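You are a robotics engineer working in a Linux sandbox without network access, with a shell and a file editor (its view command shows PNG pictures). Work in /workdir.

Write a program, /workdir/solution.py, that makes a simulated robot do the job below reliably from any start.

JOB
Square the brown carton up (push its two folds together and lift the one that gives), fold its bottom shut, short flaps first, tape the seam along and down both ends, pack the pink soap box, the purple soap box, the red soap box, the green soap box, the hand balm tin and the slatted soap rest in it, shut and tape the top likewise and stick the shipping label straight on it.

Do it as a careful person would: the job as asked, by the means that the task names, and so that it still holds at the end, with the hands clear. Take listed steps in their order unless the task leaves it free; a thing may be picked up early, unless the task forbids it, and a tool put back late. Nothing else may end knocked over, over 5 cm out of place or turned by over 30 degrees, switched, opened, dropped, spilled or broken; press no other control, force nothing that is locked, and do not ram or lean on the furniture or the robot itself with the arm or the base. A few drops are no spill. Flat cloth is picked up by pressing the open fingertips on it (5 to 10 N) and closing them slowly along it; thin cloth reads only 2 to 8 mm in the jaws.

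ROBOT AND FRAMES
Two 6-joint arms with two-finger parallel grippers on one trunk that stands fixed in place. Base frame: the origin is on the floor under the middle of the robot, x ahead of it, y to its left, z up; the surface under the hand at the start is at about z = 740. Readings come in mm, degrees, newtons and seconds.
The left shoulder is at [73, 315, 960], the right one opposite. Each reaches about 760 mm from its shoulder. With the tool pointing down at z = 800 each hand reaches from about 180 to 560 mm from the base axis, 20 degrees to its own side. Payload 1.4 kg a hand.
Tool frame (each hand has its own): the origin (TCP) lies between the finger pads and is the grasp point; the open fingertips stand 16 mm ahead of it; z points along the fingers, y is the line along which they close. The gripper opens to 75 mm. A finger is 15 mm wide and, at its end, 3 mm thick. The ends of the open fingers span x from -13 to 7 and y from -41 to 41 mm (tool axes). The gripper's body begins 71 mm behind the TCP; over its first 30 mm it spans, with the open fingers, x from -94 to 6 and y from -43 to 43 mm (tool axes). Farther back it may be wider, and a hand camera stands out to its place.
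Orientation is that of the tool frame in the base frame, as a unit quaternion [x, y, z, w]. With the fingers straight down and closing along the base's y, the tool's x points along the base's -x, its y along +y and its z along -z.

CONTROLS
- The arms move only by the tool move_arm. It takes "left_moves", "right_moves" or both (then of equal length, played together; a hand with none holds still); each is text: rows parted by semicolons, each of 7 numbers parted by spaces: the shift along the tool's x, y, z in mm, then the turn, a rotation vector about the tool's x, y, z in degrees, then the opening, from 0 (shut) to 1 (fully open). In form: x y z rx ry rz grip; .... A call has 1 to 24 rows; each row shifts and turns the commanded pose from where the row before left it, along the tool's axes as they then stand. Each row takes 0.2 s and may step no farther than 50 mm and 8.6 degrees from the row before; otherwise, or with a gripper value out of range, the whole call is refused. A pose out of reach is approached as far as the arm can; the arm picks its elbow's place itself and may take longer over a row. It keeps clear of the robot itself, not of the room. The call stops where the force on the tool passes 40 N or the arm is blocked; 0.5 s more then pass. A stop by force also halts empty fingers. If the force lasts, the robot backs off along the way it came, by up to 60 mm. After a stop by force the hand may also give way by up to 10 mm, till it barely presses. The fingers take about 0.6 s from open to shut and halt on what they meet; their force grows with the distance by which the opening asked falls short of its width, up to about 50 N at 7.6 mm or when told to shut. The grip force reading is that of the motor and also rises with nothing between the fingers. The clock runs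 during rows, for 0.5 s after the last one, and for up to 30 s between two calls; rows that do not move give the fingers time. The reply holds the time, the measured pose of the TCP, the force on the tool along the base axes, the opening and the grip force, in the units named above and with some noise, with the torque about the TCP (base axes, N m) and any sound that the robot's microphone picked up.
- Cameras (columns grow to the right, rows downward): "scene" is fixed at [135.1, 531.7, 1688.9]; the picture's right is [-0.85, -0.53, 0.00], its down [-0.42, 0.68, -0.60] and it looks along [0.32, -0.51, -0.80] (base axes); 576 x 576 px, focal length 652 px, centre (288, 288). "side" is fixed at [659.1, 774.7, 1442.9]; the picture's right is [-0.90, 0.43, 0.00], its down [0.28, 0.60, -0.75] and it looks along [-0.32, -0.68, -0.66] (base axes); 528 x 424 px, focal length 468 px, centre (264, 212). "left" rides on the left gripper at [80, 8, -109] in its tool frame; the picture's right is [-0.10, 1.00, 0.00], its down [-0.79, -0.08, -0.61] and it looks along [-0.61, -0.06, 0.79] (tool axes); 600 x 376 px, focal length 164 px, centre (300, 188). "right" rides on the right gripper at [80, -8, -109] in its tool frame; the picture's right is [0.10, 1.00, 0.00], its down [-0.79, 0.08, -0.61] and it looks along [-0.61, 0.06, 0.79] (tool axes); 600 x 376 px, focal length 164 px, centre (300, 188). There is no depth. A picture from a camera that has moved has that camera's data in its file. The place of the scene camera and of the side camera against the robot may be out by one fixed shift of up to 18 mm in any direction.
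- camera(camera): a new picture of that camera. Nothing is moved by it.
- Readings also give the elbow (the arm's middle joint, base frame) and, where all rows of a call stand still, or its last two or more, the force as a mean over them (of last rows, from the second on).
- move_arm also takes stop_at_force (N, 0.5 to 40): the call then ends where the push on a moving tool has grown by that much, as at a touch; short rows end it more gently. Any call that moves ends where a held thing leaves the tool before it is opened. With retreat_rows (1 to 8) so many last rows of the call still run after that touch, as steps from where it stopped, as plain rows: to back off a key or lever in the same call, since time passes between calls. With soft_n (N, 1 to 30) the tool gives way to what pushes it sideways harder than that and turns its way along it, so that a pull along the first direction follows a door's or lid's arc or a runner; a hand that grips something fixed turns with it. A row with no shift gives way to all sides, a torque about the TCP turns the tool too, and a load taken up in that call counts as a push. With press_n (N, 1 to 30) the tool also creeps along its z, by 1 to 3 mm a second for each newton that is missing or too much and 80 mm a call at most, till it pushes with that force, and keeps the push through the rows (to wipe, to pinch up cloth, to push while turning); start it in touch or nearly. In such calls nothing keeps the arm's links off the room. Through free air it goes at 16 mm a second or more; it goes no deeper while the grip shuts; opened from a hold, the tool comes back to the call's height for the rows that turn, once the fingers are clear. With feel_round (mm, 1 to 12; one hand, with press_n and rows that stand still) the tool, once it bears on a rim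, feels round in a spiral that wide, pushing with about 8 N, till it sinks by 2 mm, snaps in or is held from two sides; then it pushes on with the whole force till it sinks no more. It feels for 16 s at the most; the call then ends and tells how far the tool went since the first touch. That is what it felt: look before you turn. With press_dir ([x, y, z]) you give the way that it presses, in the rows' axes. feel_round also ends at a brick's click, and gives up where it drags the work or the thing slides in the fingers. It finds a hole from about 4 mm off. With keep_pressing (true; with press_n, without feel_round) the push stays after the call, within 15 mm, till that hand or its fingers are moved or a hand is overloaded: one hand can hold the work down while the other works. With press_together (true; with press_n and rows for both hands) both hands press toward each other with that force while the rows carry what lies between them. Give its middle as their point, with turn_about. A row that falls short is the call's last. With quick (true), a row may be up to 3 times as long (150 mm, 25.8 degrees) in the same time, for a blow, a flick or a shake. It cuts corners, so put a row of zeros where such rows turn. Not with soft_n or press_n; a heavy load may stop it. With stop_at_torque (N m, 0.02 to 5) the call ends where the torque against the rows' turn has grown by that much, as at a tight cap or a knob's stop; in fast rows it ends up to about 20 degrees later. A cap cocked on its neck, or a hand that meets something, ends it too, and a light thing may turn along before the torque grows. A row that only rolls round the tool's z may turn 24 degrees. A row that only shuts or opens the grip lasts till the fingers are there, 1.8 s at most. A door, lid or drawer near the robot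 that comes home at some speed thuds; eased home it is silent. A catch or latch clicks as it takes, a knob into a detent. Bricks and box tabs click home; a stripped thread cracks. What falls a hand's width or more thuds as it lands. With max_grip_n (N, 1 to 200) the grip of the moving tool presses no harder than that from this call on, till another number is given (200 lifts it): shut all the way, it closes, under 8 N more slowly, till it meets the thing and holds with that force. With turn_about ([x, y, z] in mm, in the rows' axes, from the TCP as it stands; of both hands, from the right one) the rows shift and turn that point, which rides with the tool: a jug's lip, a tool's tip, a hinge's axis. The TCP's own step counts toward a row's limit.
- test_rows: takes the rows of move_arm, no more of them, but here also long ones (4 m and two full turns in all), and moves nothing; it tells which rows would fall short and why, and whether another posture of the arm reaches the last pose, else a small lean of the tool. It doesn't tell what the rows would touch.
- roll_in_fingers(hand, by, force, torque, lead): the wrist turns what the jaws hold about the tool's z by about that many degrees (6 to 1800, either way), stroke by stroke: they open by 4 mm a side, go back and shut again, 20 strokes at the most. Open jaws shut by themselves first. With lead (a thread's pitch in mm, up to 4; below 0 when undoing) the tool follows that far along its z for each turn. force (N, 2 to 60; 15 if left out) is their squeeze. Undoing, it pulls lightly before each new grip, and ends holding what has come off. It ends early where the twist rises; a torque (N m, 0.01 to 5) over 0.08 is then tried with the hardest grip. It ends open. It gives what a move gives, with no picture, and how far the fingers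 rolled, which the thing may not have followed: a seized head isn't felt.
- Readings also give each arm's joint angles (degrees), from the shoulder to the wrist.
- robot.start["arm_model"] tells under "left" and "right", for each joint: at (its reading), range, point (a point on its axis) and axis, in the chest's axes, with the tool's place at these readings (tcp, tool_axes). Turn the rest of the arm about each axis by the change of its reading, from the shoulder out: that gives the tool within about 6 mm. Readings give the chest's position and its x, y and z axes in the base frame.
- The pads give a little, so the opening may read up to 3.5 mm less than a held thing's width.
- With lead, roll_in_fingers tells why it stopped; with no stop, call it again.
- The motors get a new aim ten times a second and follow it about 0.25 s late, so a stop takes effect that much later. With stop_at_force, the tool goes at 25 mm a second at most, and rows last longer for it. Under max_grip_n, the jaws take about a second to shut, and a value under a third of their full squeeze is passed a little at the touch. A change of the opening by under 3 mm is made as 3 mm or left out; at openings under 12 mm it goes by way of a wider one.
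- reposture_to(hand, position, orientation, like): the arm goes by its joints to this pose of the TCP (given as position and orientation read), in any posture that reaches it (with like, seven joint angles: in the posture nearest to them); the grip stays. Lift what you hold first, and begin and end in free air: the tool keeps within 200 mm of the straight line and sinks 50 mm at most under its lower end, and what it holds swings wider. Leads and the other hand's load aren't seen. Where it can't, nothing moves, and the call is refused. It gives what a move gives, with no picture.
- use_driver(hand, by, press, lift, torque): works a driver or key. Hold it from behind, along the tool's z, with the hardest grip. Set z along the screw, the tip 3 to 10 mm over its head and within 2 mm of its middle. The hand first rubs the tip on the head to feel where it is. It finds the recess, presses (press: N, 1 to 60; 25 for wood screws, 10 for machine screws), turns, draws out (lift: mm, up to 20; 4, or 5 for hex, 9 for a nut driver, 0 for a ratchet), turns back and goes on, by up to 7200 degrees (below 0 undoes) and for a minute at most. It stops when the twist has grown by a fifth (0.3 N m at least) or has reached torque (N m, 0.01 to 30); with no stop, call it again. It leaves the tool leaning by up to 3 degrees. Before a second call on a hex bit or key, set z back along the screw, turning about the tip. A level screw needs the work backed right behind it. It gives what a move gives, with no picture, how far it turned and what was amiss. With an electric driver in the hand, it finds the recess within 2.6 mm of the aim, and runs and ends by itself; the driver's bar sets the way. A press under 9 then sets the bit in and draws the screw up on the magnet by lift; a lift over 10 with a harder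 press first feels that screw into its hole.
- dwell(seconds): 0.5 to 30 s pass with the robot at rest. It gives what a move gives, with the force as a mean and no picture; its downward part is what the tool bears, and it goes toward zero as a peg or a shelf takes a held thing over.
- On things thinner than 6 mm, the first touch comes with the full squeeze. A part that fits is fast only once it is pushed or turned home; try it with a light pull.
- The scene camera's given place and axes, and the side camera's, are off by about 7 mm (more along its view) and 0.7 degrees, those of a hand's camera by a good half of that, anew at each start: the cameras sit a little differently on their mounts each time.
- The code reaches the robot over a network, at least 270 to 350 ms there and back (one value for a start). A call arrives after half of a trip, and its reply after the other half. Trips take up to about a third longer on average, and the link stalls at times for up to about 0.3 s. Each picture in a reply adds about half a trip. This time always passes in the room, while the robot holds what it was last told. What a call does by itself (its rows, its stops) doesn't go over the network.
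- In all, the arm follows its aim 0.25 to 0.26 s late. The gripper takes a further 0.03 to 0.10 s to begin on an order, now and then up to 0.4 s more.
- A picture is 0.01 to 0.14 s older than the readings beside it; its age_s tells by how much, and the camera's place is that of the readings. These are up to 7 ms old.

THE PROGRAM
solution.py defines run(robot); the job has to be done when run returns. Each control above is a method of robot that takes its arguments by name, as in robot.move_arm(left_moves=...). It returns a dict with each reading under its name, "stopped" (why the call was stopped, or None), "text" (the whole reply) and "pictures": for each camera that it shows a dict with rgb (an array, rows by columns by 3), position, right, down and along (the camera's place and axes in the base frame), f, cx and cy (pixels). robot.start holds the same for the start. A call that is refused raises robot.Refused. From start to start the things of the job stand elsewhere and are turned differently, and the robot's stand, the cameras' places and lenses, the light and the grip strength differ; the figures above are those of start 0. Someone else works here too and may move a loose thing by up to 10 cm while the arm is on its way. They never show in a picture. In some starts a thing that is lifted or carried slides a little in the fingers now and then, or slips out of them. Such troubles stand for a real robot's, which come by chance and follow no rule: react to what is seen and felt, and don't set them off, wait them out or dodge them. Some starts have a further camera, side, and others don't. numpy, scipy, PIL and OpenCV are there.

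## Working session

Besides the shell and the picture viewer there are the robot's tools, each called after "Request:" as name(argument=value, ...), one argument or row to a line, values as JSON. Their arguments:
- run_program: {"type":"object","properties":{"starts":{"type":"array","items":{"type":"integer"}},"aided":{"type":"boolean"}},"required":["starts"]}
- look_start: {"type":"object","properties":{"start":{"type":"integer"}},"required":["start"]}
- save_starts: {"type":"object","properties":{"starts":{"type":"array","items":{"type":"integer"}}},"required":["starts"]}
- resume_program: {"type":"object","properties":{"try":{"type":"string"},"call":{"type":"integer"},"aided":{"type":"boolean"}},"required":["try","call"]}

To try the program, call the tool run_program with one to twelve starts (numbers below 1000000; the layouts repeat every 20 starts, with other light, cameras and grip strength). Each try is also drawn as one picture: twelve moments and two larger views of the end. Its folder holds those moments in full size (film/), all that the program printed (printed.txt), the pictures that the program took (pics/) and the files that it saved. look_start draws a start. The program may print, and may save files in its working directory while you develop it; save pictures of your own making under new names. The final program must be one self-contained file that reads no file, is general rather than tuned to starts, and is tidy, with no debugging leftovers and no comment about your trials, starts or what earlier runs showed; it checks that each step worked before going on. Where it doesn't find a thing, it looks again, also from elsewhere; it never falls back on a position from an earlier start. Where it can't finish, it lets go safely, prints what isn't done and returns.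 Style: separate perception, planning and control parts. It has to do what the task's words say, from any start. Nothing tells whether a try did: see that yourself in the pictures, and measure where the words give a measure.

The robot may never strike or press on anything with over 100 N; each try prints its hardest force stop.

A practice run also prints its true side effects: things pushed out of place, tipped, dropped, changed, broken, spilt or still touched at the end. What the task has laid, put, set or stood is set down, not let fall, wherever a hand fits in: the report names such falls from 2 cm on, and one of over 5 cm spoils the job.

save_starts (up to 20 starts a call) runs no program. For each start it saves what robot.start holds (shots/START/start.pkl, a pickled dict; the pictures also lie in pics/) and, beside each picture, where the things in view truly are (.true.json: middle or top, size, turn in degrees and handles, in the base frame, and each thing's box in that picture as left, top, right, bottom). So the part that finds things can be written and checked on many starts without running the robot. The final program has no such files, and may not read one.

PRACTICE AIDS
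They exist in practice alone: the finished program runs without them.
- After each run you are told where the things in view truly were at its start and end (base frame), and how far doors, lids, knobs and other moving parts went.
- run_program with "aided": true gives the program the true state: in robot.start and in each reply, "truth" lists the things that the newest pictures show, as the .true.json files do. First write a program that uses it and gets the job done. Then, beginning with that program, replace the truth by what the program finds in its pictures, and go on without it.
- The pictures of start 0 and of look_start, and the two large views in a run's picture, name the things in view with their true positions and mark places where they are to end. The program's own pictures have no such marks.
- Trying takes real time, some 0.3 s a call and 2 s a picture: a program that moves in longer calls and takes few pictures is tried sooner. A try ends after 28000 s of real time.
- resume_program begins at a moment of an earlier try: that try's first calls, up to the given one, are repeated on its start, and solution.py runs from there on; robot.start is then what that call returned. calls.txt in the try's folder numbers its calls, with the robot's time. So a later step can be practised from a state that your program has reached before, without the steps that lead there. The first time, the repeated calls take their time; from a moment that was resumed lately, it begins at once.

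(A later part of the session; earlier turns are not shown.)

Request:
run_program(
  starts=[310,319,311,316,301,303,305,308,309,313,314,318],
)

```text
start 310: the program ran to its end; ended at 1136 s after 549 calls; force stops 0; side effects: none; picture: runs/095_start310/film.png
truly, at the start (base frame, mm): brown carton middle [406.0, 22.0, 742.0], turned -90.0 degrees; pink soap box middle [332.0, 313.0, 766.0], turned -84.0 degrees; brown carton inside top [361.0, 22.0, 823.0], turned -90.0 degrees; purple soap box middle [337.0, 223.0, 766.0], turned -86.0 degrees; red soap box middle [445.0, 320.0, 766.0], turned -88.0 degrees; green soap box middle [450.0, 230.0, 766.0], turned -90.0 degrees; hand balm tin middle [545.0, 328.0, 763.0], turned -87.0 degrees; slatted soap rest middle [566.0, 237.0, 760.0], turned 3.0 degrees; shipping label middle [542.0, -474.0, 826.0], turned -91.0 degrees; brown carton back bottom flap middle [314.0, -138.0, 751.0], turned to 0.0 degrees (shut 90.0, open 0.0); brown carton front bottom flap middle [314.0, 22.0, 742.0], turned to 0.0 degrees (shut 90.0, open 0.0); brown carton left bottom flap middle [318.0, 52.0, 748.0], turned to 0.0 degrees (shut 90.0, open 0.0); brown carton back wall middle [406.0, -138.0, 751.0], turned to 178.0 degrees (shut 90.0, open 0.0); order board middle [447.0, 275.0, 745.0], turned -87.0 degrees; brown carton left wall middle [406.0, 52.0, 748.0], turned to 2.0 degrees (shut 90.0, open 0.0); brown carton back top flap middle [497.0, -138.0, 751.0], turned to 0.0 degrees (shut 90.0, open 0.0)
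truly, at the end (base frame, mm): brown carton middle [457.0, -70.0, 792.0], turned -154.0 degrees; pink soap box middle [468.0, 22.0, 763.0], turned -66.0 degrees; purple soap box middle [385.0, -22.0, 763.0], turned 114.0 degrees; red soap box middle [468.0, 23.0, 794.0], turned -66.0 degrees; green soap box middle [379.0, -24.0, 794.0], turned 115.0 degrees; hand balm tin middle [479.0, 28.0, 821.0], turned -55.0 degrees; slatted soap rest middle [382.0, -24.0, 819.0], turned -156.0 degrees; shipping label middle [403.0, 31.0, 845.0], turned -64.0 degrees; order board middle [447.0, 275.0, 745.0], turned -87.0 degrees; red tape gun middle [505.0, -338.0, 780.0], turned 0.0 degrees; packing tool board middle [508.0, -412.0, 745.0], turned -91.0 degrees; brown carton back wall middle [386.0, 78.0, 792.0], turned to 90.1 degrees (shut 90.0, open 0.0); brown carton back top flap middle [404.0, 41.0, 843.0], turned to 90.2 degrees (shut 90.0, open 0.0); brown carton right top flap middle [357.0, -27.0, 839.0], turned to 90.0 degrees (shut 90.0, open 0.0); brown carton right wall middle [321.0, -45.0, 792.0], turned to 89.9 degrees (shut 90.0, open 0.0); label feeder middle [568.0, -475.0, 788.0], turned -91.0 degrees
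truly, parts that move: brown carton back bottom flap turns from 90 (shut) to 0 (open) degrees: 0 at the start, -13.1 to 90.4 on the way, 90 at the end; brown carton front bottom flap turns from 90 (shut) to 0 (open) degrees: 0 at the start, -1.6 to 90.4 on the way, 90 at the end; brown carton left bottom flap turns from 90 (shut) to 0 (open) degrees: 0 at the start, 0 to 157.8 on the way, 89.7 at the end; brown carton back wall turns from 90 (shut) to 0 (open) degrees: 178 at the start, 45 to 178 on the way, 90.1 at the end; brown carton left wall turns from 90 (shut) to 0 (open) degrees: 2 at the start, 2 to 135 on the way, 89.9 at the end; brown carton back top flap turns from 90 (shut) to 0 (open) degrees: 0 at the start, -0.6 to 90.3 on the way, 90.2 at the end; brown carton front top flap turns from 90 (shut) to 0 (open) degrees: 0 at the start, -5.7 to 90.3 on the way, 90.2 at the end; brown carton right wall turns from 90 (shut) to 0 (open) degrees: 2 at the start, 2 to 135 on the way, 89.9 at the end

start 319: the program ran to its end; ended at 1096 s after 502 calls; force stops 0; side effects: none; picture: runs/095_start319/film.png
truly, at the start (base frame, mm): brown carton middle [389.0, 21.0, 742.0], turned -82.0 degrees; pink soap box middle [371.0, 317.0, 766.0], turned -79.0 degrees; brown carton inside top [345.0, 14.0, 823.0], turned -82.0 degrees; purple soap box middle [383.0, 228.0, 766.0], turned -81.0 degrees; red soap box middle [483.0, 332.0, 766.0], turned -83.0 degrees; green soap box middle [495.0, 243.0, 766.0], turned -85.0 degrees; hand balm tin middle [582.0, 347.0, 763.0], turned -82.0 degrees; slatted soap rest middle [610.0, 258.0, 760.0], turned 8.0 degrees; shipping label middle [496.0, -463.0, 826.0], turned -95.0 degrees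; brown carton front bottom flap middle [299.0, 8.0, 742.0], turned to 0.0 degrees (shut 90.0, open 0.0); brown carton back bottom flap middle [321.0, -151.0, 751.0], turned to 0.0 degrees (shut 90.0, open 0.0); brown carton left bottom flap middle [298.0, 38.0, 748.0], turned to 0.0 degrees (shut 90.0, open 0.0); brown carton back wall middle [412.0, -137.0, 751.0], turned to 178.0 degrees (shut 90.0, open 0.0); brown carton left wall middle [385.0, 51.0, 748.0], turned to 2.0 degrees (shut 90.0, open 0.0); brown carton front top flap middle [479.0, 34.0, 742.0], turned to 0.0 degrees (shut 90.0, open 0.0); brown carton left top flap middle [471.0, 63.0, 748.0], turned to 0.0 degrees (shut 90.0, open 0.0)
truly, at the end (base frame, mm): brown carton middle [315.0, 60.0, 792.0], turned 66.0 degrees; pink soap box middle [374.0, -13.0, 763.0], turned 156.0 degrees; brown carton inside top [390.0, 27.0, 748.0], turned 66.0 degrees; purple soap box middle [411.0, 74.0, 763.0], turned -24.0 degrees; red soap box middle [371.0, -15.0, 794.0], turned 156.0 degrees; green soap box middle [408.0, 63.0, 794.0], turned -23.0 degrees; hand balm tin middle [369.0, -23.0, 821.0], turned 171.0 degrees; slatted soap rest middle [610.0, 259.0, 760.0], turned 8.0 degrees; shipping label middle [496.0, -463.0, 826.0], turned -95.0 degrees; brown carton right top flap middle [436.0, 132.0, 880.0], turned to 1.1 degrees (shut 90.0, open 0.0); red tape gun middle [466.0, -324.0, 780.0], turned -4.0 degrees; brown carton left top flap middle [346.0, -72.0, 880.0], turned to 0.3 degrees (shut 90.0, open 0.0); brown carton front top flap middle [315.0, 60.0, 884.0], turned to 0.4 degrees (shut 90.0, open 0.0); packing tool board middle [466.0, -399.0, 745.0], turned -95.0 degrees; order board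 middle [489.0, 287.0, 745.0], turned -82.0 degrees; brown carton right wall middle [437.0, 132.0, 792.0], turned to 87.6 degrees (shut 90.0, open 0.0)
truly, parts that move: brown carton front bottom flap turns from 90 (shut) to 0 (open) degrees: 0 at the start, -4.5 to 90.4 on the way, 90.2 at the end; brown carton back bottom flap turns from 90 (shut) to 0 (open) degrees: 0 at the start, -9.7 to 90.4 on the way, 90.3 at the end; brown carton left bottom flap turns from 90 (shut) to 0 (open) degrees: 0 at the start, 0 to 155.4 on the way, 90 at the end; brown carton back wall turns from 90 (shut) to 0 (open) degrees: 178 at the start, 45 to 178 on the way, 92.4 at the end; brown carton left wall turns from 90 (shut) to 0 (open) degrees: 2 at the start, 2 to 135 on the way, 87.6 at the end; brown carton front top flap turns from 90 (shut) to 0 (open) degrees: 0 at the start, -2.3 to 1.3 on the way, 0.4 at the end; brown carton left top flap turns from 90 (shut) to 0 (open) degrees: 0 at the start, 0 to 3.5 on the way, 0.3 at the end; brown carton back top flap turns from 90 (shut) to 0 (open) degrees: 0 at the start, -0.1 to 5.6 on the way, -0.1 at the end
pack the green soap box: the green soap box isn't where it was
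pack the green soap box: the green soap box isn't where it was
pack the slatted soap rest: the slatted soap rest isn't where it was
pack the slatted soap rest: the slatted soap rest isn't where it was
pack the slatted soap rest: the slatted soap rest has been moved
pack the slatted soap rest: the slatted soap rest isn't in the fingers
pack the slatted soap rest: the fingers came down on something

start 311: the program ran to its end; ended at 1216 s after 588 calls; force stops 0; side effects: none; picture: runs/095_start311/film.png
truly, at the start (base frame, mm): brown carton middle [448.0, 121.0, 742.0], turned -101.0 degrees; pink soap box middle [396.0, 411.0, 766.0], turned -92.0 degrees; brown carton inside top [404.0, 129.0, 823.0], turned -101.0 degrees; purple soap box middle [388.0, 321.0, 766.0], turned -94.0 degrees; red soap box middle [508.0, 401.0, 766.0], turned -96.0 degrees; green soap box middle [500.0, 311.0, 766.0], turned -98.0 degrees; hand balm tin middle [608.0, 394.0, 763.0], turned -95.0 degrees; slatted soap rest middle [616.0, 301.0, 760.0], turned -5.0 degrees; shipping label middle [589.0, -420.0, 826.0], turned -83.0 degrees; brown carton back bottom flap middle [327.0, -18.0, 751.0], turned to 0.0 degrees (shut 90.0, open 0.0); brown carton back wall middle [416.0, -36.0, 751.0], turned to 178.0 degrees (shut 90.0, open 0.0); brown carton left bottom flap middle [369.0, 168.0, 748.0], turned to 0.0 degrees (shut 90.0, open 0.0); brown carton front bottom flap middle [359.0, 139.0, 742.0], turned to 0.0 degrees (shut 90.0, open 0.0); brown carton left wall middle [454.0, 150.0, 748.0], turned to 2.0 degrees (shut 90.0, open 0.0); brown carton back top flap middle [506.0, -54.0, 751.0], turned to 0.0 degrees (shut 90.0, open 0.0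); order board middle [504.0, 356.0, 745.0], turned -95.0 degrees
truly, at the end (base frame, mm): brown carton middle [453.0, -75.0, 792.0], turned -155.0 degrees; pink soap box middle [463.0, 21.0, 763.0], turned -66.0 degrees; purple soap box middle [380.0, -24.0, 763.0], turned 113.0 degrees; red soap box middle [462.0, 20.0, 794.0], turned -67.0 degrees; green soap box middle [384.0, -23.0, 794.0], turned 113.0 degrees; hand balm tin middle [472.0, 24.0, 821.0], turned -67.0 degrees; slatted soap rest middle [381.0, -23.0, 819.0], turned -157.0 degrees; shipping label middle [401.0, 26.0, 845.0], turned -65.0 degrees; order board middle [504.0, 356.0, 745.0], turned -95.0 degrees; brown carton back wall middle [383.0, 73.0, 792.0], turned to 90.1 degrees (shut 90.0, open 0.0); brown carton right top flap middle [353.0, -31.0, 839.0], turned to 89.9 degrees (shut 90.0, open 0.0); red tape gun middle [538.0, -293.0, 780.0], turned 6.0 degrees; brown carton back top flap middle [400.0, 37.0, 843.0], turned to 90.2 degrees (shut 90.0, open 0.0); packing tool board middle [547.0, -363.0, 745.0], turned -83.0 degrees; brown carton right wall middle [317.0, -48.0, 792.0], turned to 89.9 degrees (shut 90.0, open 0.0); brown carton front top flap middle [435.0, -38.0, 843.0], turned to 90.2 degrees (shut 90.0, open 0.0)
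truly, parts that move: brown carton back bottom flap turns from 90 (shut) to 0 (open) degrees: 0 at the start, -9.6 to 90.3 on the way, 90 at the end; brown carton back wall turns from 90 (shut) to 0 (open) degrees: 178 at the start, 45 to 178 on the way, 90.1 at the end; brown carton left bottom flap turns from 90 (shut) to 0 (open) degrees: 0 at the start, 0 to 154.4 on the way, 89.7 at the end; brown carton front bottom flap turns from 90 (shut) to 0 (open) degrees: 0 at the start, -3.1 to 90.3 on the way, 90 at the end; brown carton left wall turns from 90 (shut) to 0 (open) degrees: 2 at the start, 2 to 135 on the way, 89.9 at the end; brown carton back top flap turns from 90 (shut) to 0 (open) degrees: 0 at the start, -0.6 to 90.3 on the way, 90.2 at the end; brown carton right wall turns from 90 (shut) to 0 (open) degrees: 2 at the start, 2 to 135 on the way, 89.9 at the end; brown carton right top flap turns from 90 (shut) to 0 (open) degrees: -0 at the start, -0.1 to 92.1 on the way, 89.9 at the end
find goods: the red soap box can't be found
pack the pink soap box: the pink soap box isn't where it was

start 316: the program ran to its end; ended at 1202 s after 592 calls; force stops 0; side effects: none; picture: runs/095_start316/film.png
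truly, at the start (base frame, mm): brown carton middle [315.0, 25.0, 742.0], turned -93.0 degrees; pink soap box middle [281.0, 357.0, 766.0], turned -102.0 degrees; brown carton inside top [271.0, 27.0, 823.0], turned -93.0 degrees; purple soap box middle [258.0, 270.0, 766.0], turned -104.0 degrees; red soap box middle [390.0, 328.0, 766.0], turned -106.0 degrees; green soap box middle [367.0, 241.0, 766.0], turned -108.0 degrees; hand balm tin middle [487.0, 304.0, 763.0], turned -105.0 degrees; slatted soap rest middle [478.0, 211.0, 760.0], turned -15.0 degrees; shipping label middle [374.0, -492.0, 826.0], turned -97.0 degrees; order board middle [378.0, 284.0, 745.0], turned -105.0 degrees; brown carton back bottom flap middle [216.0, -131.0, 751.0], turned to 0.0 degrees (shut 90.0, open 0.0); brown carton back wall middle [307.0, -135.0, 751.0], turned to 178.0 degrees (shut 90.0, open 0.0); brown carton front bottom flap middle [224.0, 29.0, 742.0], turned to 0.0 degrees (shut 90.0, open 0.0); brown carton left bottom flap middle [229.0, 59.0, 748.0], turned to 0.0 degrees (shut 90.0, open 0.0); brown carton left wall middle [317.0, 55.0, 748.0], turned to 2.0 degrees (shut 90.0, open 0.0); brown carton back top flap middle [399.0, -140.0, 751.0], turned to 0.0 degrees (shut 90.0, open 0.0)
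truly, at the end (base frame, mm): brown carton middle [458.0, -76.0, 792.0], turned -151.0 degrees; pink soap box middle [460.0, 20.0, 763.0], turned -63.0 degrees; purple soap box middle [388.0, -25.0, 763.0], turned 117.0 degrees; red soap box middle [462.0, 21.0, 794.0], turned -64.0 degrees; green soap box middle [386.0, -27.0, 794.0], turned 117.0 degrees; hand balm tin middle [471.0, 24.0, 821.0], turned -64.0 degrees; slatted soap rest middle [387.0, -27.0, 819.0], turned -153.0 degrees; shipping label middle [439.0, -36.0, 845.0], turned -63.0 degrees; red tape gun middle [360.0, -349.0, 780.0], turned -7.0 degrees; packing tool board middle [347.0, -426.0, 745.0], turned -98.0 degrees; label feeder middle [399.0, -495.0, 788.0], turned -98.0 degrees; order board middle [378.0, 284.0, 745.0], turned -105.0 degrees; brown carton right top flap middle [357.0, -39.0, 839.0], turned to 90.0 degrees (shut 90.0, open 0.0); brown carton right wall middle [321.0, -58.0, 792.0], turned to 89.9 degrees (shut 90.0, open 0.0); brown carton back wall middle [380.0, 67.0, 792.0], turned to 90.1 degrees (shut 90.0, open 0.0); brown carton back top flap middle [399.0, 32.0, 843.0], turned to 90.2 degrees (shut 90.0, open 0.0)
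truly, parts that move: brown carton back bottom flap turns from 90 (shut) to 0 (open) degrees: 0 at the start, -9.1 to 90.3 on the way, 90 at the end; brown carton back wall turns from 90 (shut) to 0 (open) degrees: 178 at the start, 45 to 178 on the way, 90.1 at the end; brown carton front bottom flap turns from 90 (shut) to 0 (open) degrees: 0 at the start, -2.1 to 90.3 on the way, 90 at the end; brown carton left bottom flap turns from 90 (shut) to 0 (open) degrees: 0 at the start, 0 to 152.9 on the way, 89.7 at the end; brown carton left wall turns from 90 (shut) to 0 (open) degrees: 2 at the start, 2 to 135 on the way, 89.9 at the end; brown carton back top flap turns from 90 (shut) to 0 (open) degrees: 0 at the start, -0.8 to 90.3 on the way, 90.2 at the end; brown carton front top flap turns from 90 (shut) to 0 (open) degrees: 0 at the start, -5.2 to 90.3 on the way, 90.2 at the end; brown carton right top flap turns from 90 (shut) to 0 (open) degrees: -0 at the start, -0 to 91.9 on the way, 90 at the end

start 301: the program ran to its end; ended at 1211 s after 598 calls; force stops 0; side effects: none; picture: runs/095_start301/film.png
truly, at the start (base frame, mm): brown carton middle [395.0, 35.0, 742.0], turned -87.0 degrees; pink soap box middle [390.0, 321.0, 766.0], turned -88.0 degrees; brown carton inside top [351.0, 33.0, 823.0], turned -87.0 degrees; purple soap box middle [389.0, 231.0, 766.0], turned -90.0 degrees; red soap box middle [503.0, 320.0, 766.0], turned -92.0 degrees; green soap box middle [502.0, 230.0, 766.0], turned -94.0 degrees; hand balm tin middle [603.0, 321.0, 763.0], turned -91.0 degrees; slatted soap rest middle [618.0, 229.0, 760.0], turned -1.0 degrees; shipping label middle [536.0, -460.0, 826.0], turned -87.0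 degrees; brown carton front bottom flap middle [304.0, 30.0, 742.0], turned to 0.0 degrees (shut 90.0, open 0.0); brown carton left bottom flap middle [307.0, 61.0, 748.0], turned to 0.0 degrees (shut 90.0, open 0.0); brown carton back bottom flap middle [312.0, -129.0, 751.0], turned to 0.0 degrees (shut 90.0, open 0.0); brown carton left wall middle [394.0, 65.0, 748.0], turned to 2.0 degrees (shut 90.0, open 0.0); brown carton right bottom flap middle [317.0, -159.0, 745.0], turned to -0.0 degrees (shut 90.0, open 0.0); brown carton back wall middle [403.0, -125.0, 751.0], turned to 178.0 degrees (shut 90.0, open 0.0); order board middle [503.0, 275.0, 745.0], turned -91.0 degrees
truly, at the end (base frame, mm): brown carton middle [458.0, -73.0, 792.0], turned -154.0 degrees; pink soap box middle [467.0, 22.0, 763.0], turned -67.0 degrees; purple soap box middle [379.0, -26.0, 763.0], turned 113.0 degrees; green soap box middle [383.0, -26.0, 794.0], turned 114.0 degrees; hand balm tin middle [477.0, 25.0, 821.0], turned -54.0 degrees; slatted soap rest middle [380.0, -25.0, 819.0], turned -157.0 degrees; shipping label middle [406.0, 27.0, 845.0], turned -65.0 degrees; red tape gun middle [486.0, -328.0, 780.0], turned 3.0 degrees; packing tool board middle [498.0, -400.0, 745.0], turned -87.0 degrees; order board middle [503.0, 275.0, 745.0], turned -91.0 degrees; brown carton back wall middle [387.0, 75.0, 792.0], turned to 90.1 degrees (shut 90.0, open 0.0); brown carton right top flap middle [359.0, -30.0, 839.0], turned to 89.9 degrees (shut 90.0, open 0.0); label feeder middle [562.0, -459.0, 788.0], turned -87.0 degrees; brown carton back top flap middle [404.0, 38.0, 843.0], turned to 90.2 degrees (shut 90.0, open 0.0); brown carton right wall middle [322.0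, -48.0, 792.0], turned to 89.9 degrees (shut 90.0, open 0.0); brown carton front top flap middle [441.0, -36.0, 843.0], turned to 90.2 degrees (shut 90.0, open 0.0)
truly, parts that move: brown carton front bottom flap turns from 90 (shut) to 0 (open) degrees: 0 at the start, -2.2 to 90.3 on the way, 90 at the end; brown carton left bottom flap turns from 90 (shut) to 0 (open) degrees: 0 at the start, 0 to 155 on the way, 89.7 at the end; brown carton back bottom flap turns from 90 (shut) to 0 (open) degrees: 0 at the start, -9.7 to 90.4 on the way, 90 at the end; brown carton left wall turns from 90 (shut) to 0 (open) degrees: 2 at the start, 2 to 135 on the way, 89.9 at the end; brown carton right bottom flap turns from 90 (shut) to 0 (open) degrees: -0 at the start, -0 to 159.6 on the way, 89.7 at the end; brown carton back wall turns from 90 (shut) to 0 (open) degrees: 178 at the start, 45 to 178 on the way, 90.1 at the end; brown carton right wall turns from 90 (shut) to 0 (open) degrees: 2 at the start, 2 to 135 on the way, 89.9 at the end; brown carton back top flap turns from 90 (shut) to 0 (open) degrees: 0 at the start, -0.5 to 90.3 on the way, 90.2 at the end
fetch gun: a move ended early (stopped in row 9 (right hand): the held thing left the tool; the commanded pose is now the measured one)
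The gun slipped out of the fingers.
pack the purple soap box: a move ended early (stopped in row 4 (left hand): the held thing left the tool; the commanded pose is now the measured one)
The purple soap box slipped out of the fingers.
pack the red soap box: the red soap box has been moved

start 303: the program ran to its end; ended at 1169 s after 569 calls; force stops 0; side effects: none; picture: runs/095_start303/film.png
truly, at the start (base frame, mm): brown carton middle [388.0, 60.0, 742.0], turned -88.0 degrees; pink soap box middle [342.0, 325.0, 766.0], turned -79.0 degrees; brown carton inside top [344.0, 58.0, 823.0], turned -88.0 degrees; purple soap box middle [355.0, 236.0, 766.0], turned -81.0 degrees; red soap box middle [454.0, 340.0, 766.0], turned -83.0 degrees; green soap box middle [467.0, 251.0, 766.0], turned -85.0 degrees; hand balm tin middle [553.0, 356.0, 763.0], turned -82.0 degrees; slatted soap rest middle [581.0, 267.0, 760.0], turned 8.0 degrees; shipping label middle [521.0, -464.0, 826.0], turned -95.0 degrees; brown carton back bottom flap middle [302.0, -103.0, 751.0], turned to 0.0 degrees (shut 90.0, open 0.0); brown carton front bottom flap middle [297.0, 57.0, 742.0], turned to 0.0 degrees (shut 90.0, open 0.0); brown carton left bottom flap middle [300.0, 87.0, 748.0], turned to 0.0 degrees (shut 90.0, open 0.0); brown carton back wall middle [394.0, -100.0, 751.0], turned to 178.0 degrees (shut 90.0, open 0.0); brown carton left wall middle [388.0, 90.0, 748.0], turned to 2.0 degrees (shut 90.0, open 0.0); order board middle [460.0, 296.0, 745.0], turned -82.0 degrees; brown carton back top flap middle [485.0, -97.0, 751.0], turned to 0.0 degrees (shut 90.0, open 0.0)
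truly, at the end (base frame, mm): brown carton middle [485.0, -82.0, 792.0], turned -143.0 degrees; purple soap box middle [404.0, -47.0, 763.0], turned 125.0 degrees; red soap box middle [476.0, 14.0, 794.0], turned -55.0 degrees; hand balm tin middle [481.0, 17.0, 821.0], turned -40.0 degrees; slatted soap rest middle [404.0, -49.0, 819.0], turned -146.0 degrees; shipping label middle [454.0, -45.0, 846.0], turned -54.0 degrees; order board middle [460.0, 296.0, 745.0], turned -82.0 degrees; red tape gun middle [496.0, -324.0, 780.0], turned -5.0 degrees; packing tool board middle [493.0, -399.0, 745.0], turned -95.0 degrees; brown carton right top flap middle [379.0, -60.0, 839.0], turned to 90.0 degrees (shut 90.0, open 0.0); brown carton right wall middle [346.0, -85.0, 792.0], turned to 89.9 degrees (shut 90.0, open 0.0); label feeder middle [548.0, -466.0, 788.0], turned -95.0 degrees; brown carton front top flap middle [460.0, -50.0, 843.0], turned to 90.3 degrees (shut 90.0, open 0.0); brown carton back wall middle [386.0, 48.0, 792.0], turned to 90.1 degrees (shut 90.0, open 0.0); brown carton back top flap middle [410.0, 16.0, 843.0], turned to 90.2 degrees (shut 90.0, open 0.0); brown carton left top flap middle [492.0, 26.0, 839.0], turned to 90.0 degrees (shut 90.0, open 0.0)
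truly, parts that move: brown carton back bottom flap turns from 90 (shut) to 0 (open) degrees: 0 at the start, -13.7 to 90.3 on the way, 90 at the end; brown carton front bottom flap turns from 90 (shut) to 0 (open) degrees: 0 at the start, -2 to 90.4 on the way, 90 at the end; brown carton left bottom flap turns from 90 (shut) to 0 (open) degrees: 0 at the start, 0 to 156.1 on the way, 89.7 at the end; brown carton back wall turns from 90 (shut) to 0 (open) degrees: 178 at the start, 45 to 178 on the way, 90.1 at the end; brown carton left wall turns from 90 (shut) to 0 (open) degrees: 2 at the start, 2 to 135 on the way, 89.9 at the end; brown carton back top flap turns from 90 (shut) to 0 (open) degrees: 0 at the start, -0.2 to 90.3 on the way, 90.2 at the end; brown carton front top flap turns from 90 (shut) to 0 (open) degrees: 0 at the start, -7.6 to 90.3 on the way, 90.3 at the end; brown carton right wall turns from 90 (shut) to 0 (open) degrees: 2 at the start, 2 to 135 on the way, 89.9 at the end
pack the slatted soap rest: a move ended early (stopped in row 8 (left hand): the held thing left the tool; the commanded pose is now the measured one)
The slatted soap rest slipped out of the fingers.

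start 305: the program ran to its end; ended at 1122 s after 556 calls; force stops 0; side effects: none; picture: runs/095_start305/film.png
truly, at the start (base frame, mm): brown carton middle [372.0, 100.0, 742.0], turned -90.0 degrees; pink soap box middle [402.0, 293.0, 766.0], turned 6.0 degrees; brown carton inside top [327.0, 100.0, 823.0], turned -90.0 degrees; purple soap box middle [492.0, 297.0, 766.0], turned 4.0 degrees; red soap box middle [397.0, 406.0, 766.0], turned 2.0 degrees; green soap box middle [487.0, 410.0, 766.0], turned 0.0 degrees; hand balm tin middle [391.0, 506.0, 763.0], turned 3.0 degrees; slatted soap rest middle [482.0, 526.0, 760.0], turned 93.0 degrees; shipping label middle [440.0, -424.0, 826.0], turned -100.0 degrees; brown carton back bottom flap middle [281.0, -60.0, 751.0], turned to 0.0 degrees (shut 90.0, open 0.0); brown carton front bottom flap middle [281.0, 100.0, 742.0], turned to 0.0 degrees (shut 90.0, open 0.0); brown carton back wall middle [372.0, -60.0, 751.0], turned to 178.0 degrees (shut 90.0, open 0.0); brown carton left bottom flap middle [285.0, 130.0, 748.0], turned to 0.0 degrees (shut 90.0, open 0.0); order board middle [442.0, 408.0, 745.0], turned 3.0 degrees; brown carton left wall middle [372.0, 130.0, 748.0], turned to 2.0 degrees (shut 90.0, open 0.0); brown carton back top flap middle [463.0, -60.0, 751.0], turned to 0.0 degrees (shut 90.0, open 0.0)
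truly, at the end (base frame, mm): brown carton middle [446.0, -39.0, 792.0], turned -147.0 degrees; pink soap box middle [440.0, 55.0, 763.0], turned 122.0 degrees; brown carton inside top [402.0, 30.0, 748.0], turned -147.0 degrees; purple soap box middle [370.0, 1.0, 763.0], turned -58.0 degrees; red soap box middle [446.0, 59.0, 794.0], turned -59.0 degrees; green soap box middle [369.0, 1.0, 794.0], turned 122.0 degrees; hand balm tin middle [454.0, 63.0, 821.0], turned 45.0 degrees; slatted soap rest middle [368.0, 2.0, 819.0], turned -148.0 degrees; shipping label middle [383.0, 48.0, 845.0], turned -57.0 degrees; red tape gun middle [428.0, -287.0, 780.0], turned -10.0 degrees; packing tool board middle [416.0, -357.0, 745.0], turned -100.0 degrees; label feeder middle [466.0, -429.0, 788.0], turned -100.0 degrees; order board middle [442.0, 408.0, 745.0], turned 3.0 degrees; brown carton back wall middle [357.0, 98.0, 792.0], turned to 90.1 degrees (shut 90.0, open 0.0); brown carton back top flap middle [379.0, 64.0, 843.0], turned to 90.2 degrees (shut 90.0, open 0.0); brown carton left top flap middle [461.0, 68.0, 839.0], turned to 89.9 degrees (shut 90.0, open 0.0)
truly, parts that move: brown carton back bottom flap turns from 90 (shut) to 0 (open) degrees: 0 at the start, -18.9 to 90.4 on the way, 90 at the end; brown carton front bottom flap turns from 90 (shut) to 0 (open) degrees: 0 at the start, -0.4 to 90.3 on the way, 90 at the end; brown carton back wall turns from 90 (shut) to 0 (open) degrees: 178 at the start, 45 to 178 on the way, 90.1 at the end; brown carton left bottom flap turns from 90 (shut) to 0 (open) degrees: 0 at the start, 0 to 153.3 on the way, 89.7 at the end; brown carton left wall turns from 90 (shut) to 0 (open) degrees: 2 at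 the start, 2 to 135 on the way, 89.9 at the end; brown carton back top flap turns from 90 (shut) to 0 (open) degrees: 0 at the start, -0.6 to 90.3 on the way, 90.2 at the end; brown carton front top flap turns from 90 (shut) to 0 (open) degrees: 0 at the start, -1.5 to 90.3 on the way, 90.2 at the end; brown carton right wall turns from 90 (shut) to 0 (open) degrees: 2 at the start, 2 to 135 on the way, 89.9 at the end

start 308: the program ran to its end; ended at 1186 s after 564 calls; force stops 0; side effects: none; picture: runs/095_start308/film.png
truly, at the start (base frame, mm): brown carton middle [394.0, -37.0, 742.0], turned -89.0 degrees; pink soap box middle [335.0, 298.0, 766.0], turned -84.0 degrees; brown carton inside top [349.0, -38.0, 823.0], turned -89.0 degrees; purple soap box middle [339.0, 208.0, 766.0], turned -86.0 degrees; red soap box middle [448.0, 303.0, 766.0], turned -88.0 degrees; green soap box middle [452.0, 213.0, 766.0], turned -90.0 degrees; hand balm tin middle [548.0, 309.0, 763.0], turned -87.0 degrees; slatted soap rest middle [568.0, 218.0, 760.0], turned 3.0 degrees; shipping label middle [544.0, -510.0, 826.0], turned -79.0 degrees; brown carton left bottom flap middle [306.0, -9.0, 748.0], turned to 0.0 degrees (shut 90.0, open 0.0); brown carton front bottom flap middle [303.0, -39.0, 742.0], turned to 0.0 degrees (shut 90.0, open 0.0); brown carton left wall middle [393.0, -7.0, 748.0], turned to 2.0 degrees (shut 90.0, open 0.0); order board middle [450.0, 258.0, 745.0], turned -87.0 degrees; brown carton back bottom flap middle [306.0, -199.0, 751.0], turned to 0.0 degrees (shut 90.0, open 0.0); brown carton back wall middle [397.0, -197.0, 751.0], turned to 178.0 degrees (shut 90.0, open 0.0); brown carton left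 top flap middle [481.0, -5.0, 748.0], turned to 0.0 degrees (shut 90.0, open 0.0)
truly, at the end (base frame, mm): brown carton middle [467.0, -80.0, 792.0], turned -131.0 degrees; pink soap box middle [432.0, 6.0, 763.0], turned -44.0 degrees; brown carton inside top [405.0, -26.0, 748.0], turned -131.0 degrees; purple soap box middle [378.0, -67.0, 763.0], turned 137.0 degrees; red soap box middle [435.0, 7.0, 794.0], turned -44.0 degrees; green soap box middle [378.0, -67.0, 794.0], turned 137.0 degrees; hand balm tin middle [440.0, 11.0, 821.0], turned -29.0 degrees; slatted soap rest middle [377.0, -65.0, 819.0], turned -133.0 degrees; shipping label middle [381.0, -9.0, 845.0], turned -43.0 degrees; red tape gun middle [485.0, -376.0, 780.0], turned 12.0 degrees; brown carton right top flap middle [358.0, -80.0, 839.0], turned to 89.9 degrees (shut 90.0, open 0.0); brown carton right wall middle [331.0, -110.0, 792.0], turned to 89.9 degrees (shut 90.0, open 0.0); order board middle [450.0, 258.0, 745.0], turned -87.0 degrees; packing tool board middle [498.0, -456.0, 745.0], turned -79.0 degrees; brown carton front top flap middle [436.0, -54.0, 843.0], turned to 90.2 degrees (shut 90.0, open 0.0); label feeder middle [570.0, -505.0, 788.0], turned -79.0 degrees
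truly, parts that move: brown carton left bottom flap turns from 90 (shut) to 0 (open) degrees: 0 at the start, 0 to 155.5 on the way, 89.7 at the end; brown carton front bottom flap turns from 90 (shut) to 0 (open) degrees: 0 at the start, -5.1 to 90.4 on the way, 90 at the end; brown carton left wall turns from 90 (shut) to 0 (open) degrees: 2 at the start, 2 to 135 on the way, 89.9 at the end; brown carton back bottom flap turns from 90 (shut) to 0 (open) degrees: 0 at the start, -9.4 to 90.4 on the way, 90 at the end; brown carton back wall turns from 90 (shut) to 0 (open) degrees: 178 at the start, 45 to 178 on the way, 90.1 at the end; brown carton left top flap turns from 90 (shut) to 0 (open) degrees: 0 at the start, 0 to 90 on the way, 89.9 at the end; brown carton front top flap turns from 90 (shut) to 0 (open) degrees: 0 at the start, -5.3 to 90.3 on the way, 90.2 at the end; brown carton back top flap turns from 90 (shut) to 0 (open) degrees: 0 at the start, 0 to 90.3 on the way, 90.2 at the end
pack the slatted soap rest: the slatted soap rest has been moved

start 309: the program ran to its end; ended at 1281 s after 608 calls; force stops 0; side effects: none; picture: runs/095_start309/film.png
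truly, at the start (base frame, mm): brown carton middle [363.0, 51.0, 742.0], turned -89.0 degrees; pink soap box middle [291.0, 333.0, 766.0], turned -83.0 degrees; brown carton inside top [318.0, 50.0, 823.0], turned -89.0 degrees; purple soap box middle [298.0, 243.0, 766.0], turned -85.0 degrees; red soap box middle [404.0, 341.0, 766.0], turned -87.0 degrees; green soap box middle [410.0, 251.0, 766.0], turned -89.0 degrees; hand balm tin middle [503.0, 350.0, 763.0], turned -86.0 degrees; slatted soap rest middle [526.0, 260.0, 760.0], turned 4.0 degrees; shipping label middle [478.0, -448.0, 826.0], turned -85.0 degrees; brown carton back bottom flap middle [274.0, -110.0, 751.0], turned to 0.0 degrees (shut 90.0, open 0.0); brown carton front bottom flap middle [271.0, 49.0, 742.0], turned to 0.0 degrees (shut 90.0, open 0.0); brown carton back wall middle [365.0, -109.0, 751.0], turned to 178.0 degrees (shut 90.0, open 0.0); brown carton left bottom flap middle [275.0, 80.0, 748.0], turned to 0.0 degrees (shut 90.0, open 0.0); brown carton left wall middle [362.0, 81.0, 748.0], turned to 2.0 degrees (shut 90.0, open 0.0); brown carton back top flap middle [456.0, -108.0, 751.0], turned to 0.0 degrees (shut 90.0, open 0.0); brown carton front top flap middle [454.0, 52.0, 742.0], turned to 0.0 degrees (shut 90.0, open 0.0)
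truly, at the end (base frame, mm): brown carton middle [463.0, -32.0, 792.0], turned -137.0 degrees; pink soap box middle [441.0, 58.0, 763.0], turned -49.0 degrees; purple soap box middle [379.0, -8.0, 763.0], turned 131.0 degrees; red soap box middle [443.0, 58.0, 794.0], turned -50.0 degrees; green soap box middle [379.0, -7.0, 794.0], turned 131.0 degrees; hand balm tin middle [449.0, 67.0, 821.0], turned -34.0 degrees; slatted soap rest middle [377.0, -5.0, 819.0], turned -139.0 degrees; shipping label middle [385.0, 45.0, 845.0], turned -48.0 degrees; red tape gun middle [427.0, -315.0, 780.0], turned 6.0 degrees; order board middle [407.0, 296.0, 745.0], turned -86.0 degrees; packing tool board middle [437.0, -390.0, 745.0], turned -85.0 degrees; label feeder middle [504.0, -446.0, 788.0], turned -85.0 degrees; brown carton back top flap middle [380.0, 58.0, 843.0], turned to 90.2 degrees (shut 90.0, open 0.0); brown carton back wall middle [352.0, 88.0, 792.0], turned to 90.1 degrees (shut 90.0, open 0.0); brown carton left top flap middle [460.0, 76.0, 839.0], turned to 89.9 degrees (shut 90.0, open 0.0); brown carton right wall middle [326.0, -48.0, 792.0], turned to 89.9 degrees (shut 90.0, open 0.0)
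truly, parts that move: brown carton back bottom flap turns from 90 (shut) to 0 (open) degrees: 0 at the start, -19.1 to 90.4 on the way, 90 at the end; brown carton front bottom flap turns from 90 (shut) to 0 (open) degrees: 0 at the start, -1 to 90.3 on the way, 90 at the end; brown carton back wall turns from 90 (shut) to 0 (open) degrees: 178 at the start, 45 to 178 on the way, 90.1 at the end; brown carton left bottom flap turns from 90 (shut) to 0 (open) degrees: 0 at the start, 0 to 153.9 on the way, 89.7 at the end; brown carton left wall turns from 90 (shut) to 0 (open) degrees: 2 at the start, 2 to 135 on the way, 89.9 at the end; brown carton back top flap turns from 90 (shut) to 0 (open) degrees: 0 at the start, -0.4 to 90.3 on the way, 90.2 at the end; brown carton front top flap turns from 90 (shut) to 0 (open) degrees: 0 at the start, -6.8 to 90.3 on the way, 90.2 at the end; brown carton right wall turns from 90 (shut) to 0 (open) degrees: 2 at the start, 2 to 135 on the way, 89.9 at the end
pack the green soap box: the green soap box has been moved
pack the hand balm tin: a move ended early (stopped in row 3 (left hand): the held thing left the tool; the commanded pose is now the measured one)
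The hand balm tin slipped out of the fingers.

start 313: the program ran to its end; ended at 1136 s after 553 calls; force stops 0; side effects: none; picture: runs/095_start313/film.png
truly, at the start (base frame, mm): brown carton middle [399.0, 60.0, 742.0], turned -95.0 degrees; pink soap box middle [349.0, 326.0, 766.0], turned -78.0 degrees; brown carton inside top [355.0, 64.0, 823.0], turned -95.0 degrees; purple soap box middle [362.0, 237.0, 766.0], turned -80.0 degrees; red soap box middle [461.0, 343.0, 766.0], turned -82.0 degrees; green soap box middle [474.0, 254.0, 766.0], turned -84.0 degrees; hand balm tin middle [559.0, 360.0, 763.0], turned -81.0 degrees; slatted soap rest middle [589.0, 271.0, 760.0], turned 9.0 degrees; shipping label middle [509.0, -478.0, 826.0], turned -80.0 degrees; brown carton back bottom flap middle [295.0, -91.0, 751.0], turned to 0.0 degrees (shut 90.0, open 0.0); brown carton front bottom flap middle [308.0, 68.0, 742.0], turned to 0.0 degrees (shut 90.0, open 0.0); brown carton left bottom flap middle [314.0, 98.0, 748.0], turned to 0.0 degrees (shut 90.0, open 0.0); brown carton back wall middle [386.0, -99.0, 751.0], turned to 178.0 degrees (shut 90.0, open 0.0); brown carton left wall middle [401.0, 90.0, 748.0], turned to 2.0 degrees (shut 90.0, open 0.0); order board middle [467.0, 298.0, 745.0], turned -81.0 degrees; brown carton back top flap middle [477.0, -107.0, 751.0], turned to 0.0 degrees (shut 90.0, open 0.0)
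truly, at the end (base frame, mm): brown carton middle [481.0, -19.0, 792.0], turned -151.0 degrees; pink soap box middle [486.0, 76.0, 763.0], turned -62.0 degrees; brown carton inside top [441.0, 53.0, 748.0], turned -151.0 degrees; purple soap box middle [407.0, 26.0, 763.0], turned 118.0 degrees; red soap box middle [485.0, 76.0, 794.0], turned -63.0 degrees; green soap box middle [404.0, 23.0, 794.0], turned 118.0 degrees; hand balm tin middle [494.0, 80.0, 821.0], turned -48.0 degrees; slatted soap rest middle [402.0, 24.0, 819.0], turned -152.0 degrees; shipping label middle [421.0, 82.0, 846.0], turned -62.0 degrees; red tape gun middle [454.0, -352.0, 780.0], turned 10.0 degrees; packing tool board middle [464.0, -423.0, 745.0], turned -80.0 degrees; order board middle [467.0, 298.0, 745.0], turned -81.0 degrees; brown carton back wall middle [401.0, 124.0, 792.0], turned to 90.1 degrees (shut 90.0, open 0.0); brown carton back top flap middle [421.0, 89.0, 843.0], turned to 90.2 degrees (shut 90.0, open 0.0); label feeder middle [535.0, -474.0, 788.0], turned -80.0 degrees; brown carton left top flap middle [503.0, 87.0, 839.0], turned to 89.9 degrees (shut 90.0, open 0.0)
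truly, parts that move: brown carton back bottom flap turns from 90 (shut) to 0 (open) degrees: 0 at the start, -19.2 to 90.4 on the way, 90 at the end; brown carton front bottom flap turns from 90 (shut) to 0 (open) degrees: 0 at the start, -0.4 to 90.4 on the way, 90 at the end; brown carton left bottom flap turns from 90 (shut) to 0 (open) degrees: 0 at the start, 0 to 156 on the way, 89.8 at the end; brown carton back wall turns from 90 (shut) to 0 (open) degrees: 178 at the start, 45 to 178 on the way, 90.1 at the end; brown carton left wall turns from 90 (shut) to 0 (open) degrees: 2 at the start, 2 to 135 on the way, 89.9 at the end; brown carton back top flap turns from 90 (shut) to 0 (open) degrees: 0 at the start, 0 to 90.3 on the way, 90.2 at the end; brown carton front top flap turns from 90 (shut) to 0 (open) degrees: 0 at the start, -2.6 to 90.3 on the way, 90.2 at the end; brown carton right wall turns from 90 (shut) to 0 (open) degrees: 2 at the start, 2 to 135 on the way, 89.9 at the end

start 314: the program ran to its end; ended at 1180 s after 567 calls; force stops 0; side effects: none; picture: runs/095_start314/film.png
truly, at the start (base frame, mm): brown carton middle [303.0, 6.0, 742.0], turned -93.0 degrees; pink soap box middle [346.0, 417.0, 766.0], turned -175.0 degrees; brown carton inside top [258.0, 8.0, 823.0], turned -93.0 degrees; purple soap box middle [256.0, 414.0, 766.0], turned -177.0 degrees; red soap box middle [349.0, 304.0, 766.0], turned -179.0 degrees; green soap box middle [259.0, 301.0, 766.0], turned 179.0 degrees; hand balm tin middle [354.0, 204.0, 763.0], turned -178.0 degrees; slatted soap rest middle [262.0, 186.0, 760.0], turned -88.0 degrees; shipping label middle [373.0, -521.0, 826.0], turned -101.0 degrees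; brown carton left wall middle [304.0, 36.0, 748.0], turned to 2.0 degrees (shut 90.0, open 0.0); order board middle [304.0, 303.0, 745.0], turned -178.0 degrees; brown carton left bottom flap middle [217.0, 40.0, 748.0], turned to 0.0 degrees (shut 90.0, open 0.0); brown carton front bottom flap middle [212.0, 11.0, 742.0], turned to 0.0 degrees (shut 90.0, open 0.0); brown carton left top flap middle [392.0, 31.0, 748.0], turned to 0.0 degrees (shut 90.0, open 0.0); brown carton front top flap middle [394.0, 1.0, 742.0], turned to 0.0 degrees (shut 90.0, open 0.0); brown carton back wall middle [294.0, -154.0, 751.0], turned to 178.0 degrees (shut 90.0, open 0.0)
truly, at the end (base frame, mm): brown carton middle [462.0, -88.0, 792.0], turned -153.0 degrees; pink soap box middle [464.0, 0.0, 763.0], turned 115.0 degrees; brown carton inside top [424.0, -15.0, 748.0], turned -153.0 degrees; purple soap box middle [389.0, -43.0, 763.0], turned -64.0 degrees; red soap box middle [470.0, 3.0, 794.0], turned -65.0 degrees; green soap box middle [388.0, -44.0, 794.0], turned -65.0 degrees; hand balm tin middle [479.0, 8.0, 821.0], turned -141.0 degrees; slatted soap rest middle [387.0, -45.0, 819.0], turned -155.0 degrees; shipping label middle [409.0, 10.0, 845.0], turned -64.0 degrees; red tape gun middle [361.0, -378.0, 780.0], turned -10.0 degrees; order board middle [304.0, 303.0, 745.0], turned -178.0 degrees; packing tool board middle [350.0, -454.0, 745.0], turned -101.0 degrees; label feeder middle [398.0, -526.0, 788.0], turned -101.0 degrees; brown carton right top flap middle [361.0, -47.0, 839.0], turned to 90.0 degrees (shut 90.0, open 0.0); brown carton right wall middle [325.0, -66.0, 792.0], turned to 89.9 degrees (shut 90.0, open 0.0); brown carton front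 top flap middle [443.0, -51.0, 843.0], turned to 90.2 degrees (shut 90.0, open 0.0)
truly, parts that move: brown carton left wall turns from 90 (shut) to 0 (open) degrees: 2 at the start, 2 to 135 on the way, 89.9 at the end; brown carton left bottom flap turns from 90 (shut) to 0 (open) degrees: 0 at the start, 0 to 154.9 on the way, 89.7 at the end; brown carton front bottom flap turns from 90 (shut) to 0 (open) degrees: 0 at the start, -0.7 to 90.4 on the way, 90 at the end; brown carton left top flap turns from 90 (shut) to 0 (open) degrees: 0 at the start, 0 to 92.6 on the way, 90 at the end; brown carton front top flap turns from 90 (shut) to 0 (open) degrees: 0 at the start, -5.4 to 90.3 on the way, 90.2 at the end; brown carton back wall turns from 90 (shut) to 0 (open) degrees: 178 at the start, 45 to 178 on the way, 90.1 at the end; brown carton back bottom flap turns from 90 (shut) to 0 (open) degrees: 0 at the start, -9.1 to 90.4 on the way, 90 at the end; brown carton back top flap turns from 90 (shut) to 0 (open) degrees: 0 at the start, -0.4 to 90.3 on the way, 90.3 at the end

start 318: the program ran to its end; ended at 1118 s after 551 calls; force stops 0; side effects: none; picture: runs/095_start318/film.png
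truly, at the start (base frame, mm): brown carton middle [391.0, 17.0, 742.0], turned -89.0 degrees; pink soap box middle [394.0, 388.0, 766.0], turned -93.0 degrees; brown carton inside top [346.0, 16.0, 823.0], turned -89.0 degrees; purple soap box middle [384.0, 299.0, 766.0], turned -95.0 degrees; red soap box middle [506.0, 375.0, 766.0], turned -97.0 degrees; green soap box middle [496.0, 286.0, 766.0], turned -99.0 degrees; hand balm tin middle [606.0, 366.0, 763.0], turned -96.0 degrees; slatted soap rest middle [611.0, 273.0, 760.0], turned -6.0 degrees; shipping label middle [503.0, -480.0, 826.0], turned -82.0 degrees; brown carton back bottom flap middle [302.0, -145.0, 751.0], turned to 0.0 degrees (shut 90.0, open 0.0); brown carton front bottom flap middle [299.0, 15.0, 742.0], turned to 0.0 degrees (shut 90.0, open 0.0); brown carton left bottom flap middle [303.0, 45.0, 748.0], turned to 0.0 degrees (shut 90.0, open 0.0); brown carton back wall middle [393.0, -143.0, 751.0], turned to 178.0 degrees (shut 90.0, open 0.0); brown carton left wall middle [390.0, 47.0, 748.0], turned to 2.0 degrees (shut 90.0, open 0.0); order board middle [501.0, 330.0, 745.0], turned -96.0 degrees; brown carton back top flap middle [484.0, -142.0, 751.0], turned to 0.0 degrees (shut 90.0, open 0.0)
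truly, at the end (base frame, mm): brown carton middle [497.0, -66.0, 792.0], turned -132.0 degrees; pink soap box middle [469.0, 21.0, 763.0], turned -44.0 degrees; purple soap box middle [410.0, -54.0, 763.0], turned 136.0 degrees; red soap box middle [469.0, 21.0, 794.0], turned -44.0 degrees; green soap box middle [411.0, -53.0, 794.0], turned 136.0 degrees; hand balm tin middle [476.0, 27.0, 821.0], turned -45.0 degrees; slatted soap rest middle [410.0, -54.0, 819.0], turned -134.0 degrees; shipping label middle [412.0, 7.0, 845.0], turned -44.0 degrees; red tape gun middle [451.0, -344.0, 780.0], turned 7.0 degrees; packing tool board middle [460.0, -423.0, 745.0], turned -82.0 degrees; brown carton right wall middle [361.0, -94.0, 792.0], turned to 89.9 degrees (shut 90.0, open 0.0); order board middle [501.0, 330.0, 745.0], turned -97.0 degrees; label feeder middle [529.0, -476.0, 788.0], turned -82.0 degrees; brown carton right top flap middle [388.0, -64.0, 839.0], turned to 89.9 degrees (shut 90.0, open 0.0); brown carton back wall middle [375.0, 44.0, 792.0], turned to 90.1 degrees (shut 90.0, open 0.0); brown carton back top flap middle [406.0, 16.0, 843.0], turned to 90.2 degrees (shut 90.0, open 0.0)
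truly, parts that move: brown carton back bottom flap turns from 90 (shut) to 0 (open) degrees: 0 at the start, -9.1 to 90.4 on the way, 90 at the end; brown carton front bottom flap turns from 90 (shut) to 0 (open) degrees: 0 at the start, -2 to 90.3 on the way, 90 at the end; brown carton left bottom flap turns from 90 (shut) to 0 (open) degrees: 0 at the start, 0 to 154.3 on the way, 89.7 at the end; brown carton back wall turns from 90 (shut) to 0 (open) degrees: 178 at the start, 45 to 178 on the way, 90.1 at the end; brown carton left wall turns from 90 (shut) to 0 (open) degrees: 2 at the start, 2 to 135 on the way, 89.9 at the end; brown carton back top flap turns from 90 (shut) to 0 (open) degrees: 0 at the start, -0.5 to 90.3 on the way, 90.2 at the end; brown carton front top flap turns from 90 (shut) to 0 (open) degrees: 0 at the start, -5.2 to 90.3 on the way, 90.2 at the end; brown carton right wall turns from 90 (shut) to 0 (open) degrees: 2 at the start, 2 to 135 on the way, 89.9 at the end
```

```bash
cd /workdir; ./lg 95 319 | sed -n '/== 12 /,$p' | grep -v standing | cut -c1-150 | head -120
```

```text
== 12 find_goods [278] t=588.9 real 724
 pink soap box (372,318,10.3) z11 up1 sure 0.90 
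 purple soap box (381,224,7.6) z-0 up1 sure 0.59 
 red soap box (484,332,6.2) z11 up1 sure 1.00 
 green soap box (492,238,3.9) z-0 up1 sure 0.71 
 hand balm tin (581,348,7.4) z11 up1 sure 0.84 
 slatted soap rest (617,253,7.0) z-0 up1 sure 0.83 
== 13 pack the pink soap box [284] t=603.6 real 739
 pick pink soap box 1.00
 pink soap box (369,319,10.6) z11 up1 sure 1.00 
 pink soap box (368,-22,66.2) z8 up1 sure 0.64 
== 14 pack the purple soap box [302] t=639.6 real 781
 pick purple soap box 0.19
 purple soap box (382,231,6.6) z-0 up1 sure 0.64 
 pick purple soap box 1.00
 purple soap box (331,478,40.1) z0 up1 sure 0.86 
 purple soap box (412,75,66.5) z8 up1 sure 0.94 
== 15 pack the red soap box [332] t=696.4 real 844
 pick red soap box 1.00
 red soap box (482,334,6.7) z11 up1 sure 0.97 
 red soap box (370,-14,65.3) z39 up1 sure 0.78 
== 16 pack the green soap box [350] t=729.5 real 883
 pick green soap box 1.00
 green soap box (502,242,3.9) z-0 up1 sure 0.54 
 green soap box (502,242,4.3) z-0 up1 sure 0.51 
 green soap box (502,242,3.9) z-0 up1 sure 0.54 
!! [354] Trouble("the green soap box isn't where it was") ['step:2443', 'pack:2430', 'take_for_packing:2411', 'pick_up:2372']
 green soap box (497,243,4.3) z-0 up1 sure 0.51 
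 green soap box (497,243,4.5) z-0 up1 sure 0.53 
 green soap box (497,245,5.0) z-0 up1 sure 0.58 
 pick green soap box 1.00
 green soap box (502,241,3.6) z-0 up1 sure 0.53 
 green soap box (502,241,3.6) z-0 up1 sure 0.53 
 green soap box (502,241,3.6) z-0 up1 sure 0.53 
!! [370] Trouble("the green soap box isn't where it was") ['step:2443', 'pack:2430', 'take_for_packing:2411', 'pick_up:2372']
 green soap box (496,242,4.4) z-0 up1 sure 0.53 
 green soap box (496,242,4.5) z-0 up1 sure 0.50 
 green soap box (497,245,5.2) z-0 up1 sure 0.58 
 pick green soap box 1.00
 green soap box (501,247,4.8) z-0 up1 sure 0.51 
 green soap box (409,64,66.9) z39 up1 sure 1.00 
== 17 pack the hand balm tin [400] t=842.8 real 1003
 pick hand balm tin 1.00
 hand balm tin (580,347,7.4) z11 up1 sure 1.00 
 hand balm tin (368,-23,65.5) z70 up1 sure 1.00 
== 18 pack the slatted soap rest [418] t=875.4 real 1038
 pick slatted soap rest 1.00
 slatted soap rest (638,263,6.6) z-0 up1 sure 0.38 
 slatted soap rest (621,261,6.8) z-0 up1 sure 0.33 
 slatted soap rest (638,263,6.6) z-0 up1 sure 0.38 
!! [422] Trouble("the slatted soap rest isn't where it was") ['step:2443', 'pack:2430', 'take_for_packing:2411', 'pick_up:2372']
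 slatted soap rest (613,256,7.6) z-0 up1 sure 0.46 
 slatted soap rest (630,258,7.6) z-0 up1 sure 0.46 
 slatted soap rest (614,257,7.4) z-0 up1 sure 0.56 
 pick slatted soap rest 1.00
 slatted soap rest (639,260,7.0) z-0 up1 sure 0.34 
 slatted soap rest (656,267,6.6) z-0 up1 sure 0.44 
 slatted soap rest (639,260,7.0) z-0 up1 sure 0.34 
!! [438] Trouble("the slatted soap rest isn't where it was") ['step:2443', 'pack:2430', 'take_for_packing:2411', 'pick_up:2372']
 slatted soap rest (585,314,-36.4) z56 up0 sure 0.81 
 pick slatted soap rest -1.33
 slatted soap rest (594,356,-37.8) z56 up0 sure 0.94 
!! [452] Trouble('the slatted soap rest has been moved') ['step:2443', 'pack:2430', 'take_for_packing:2415', 'pick_up:2372']
 pick slatted soap rest -1.33
 slatted soap rest (598,368,-38.2) z56 up0 sure 0.56 
!! [467] Trouble("the slatted soap rest isn't in the fingers") ['step:2443', 'pack:2430', 'take_for_packing:2415', 'pick_up:2374']
 slatted soap rest (613,251,-173.2) z-0 up1 sure 0.89 
 pick slatted soap rest 1.00
 slatted soap rest (608,255,-173.0) z-0 up1 sure 0.40 
 slatted soap rest (639,262,-175.2) z-0 up1 sure 0.41 
 slatted soap rest (608,255,-173.0) z-0 up1 sure 0.40 
!! [483] Trouble('the fingers came down on something') ['step:2443', 'pack:2430', 'take_for_packing:2411', 'pick_up:2373']
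!! GAVE UP
 gun (327,-335,-93.8) z40 up1 sure 0.70 
 gun (370,-332,-4.5) z40 up1 sure 0.75 
```

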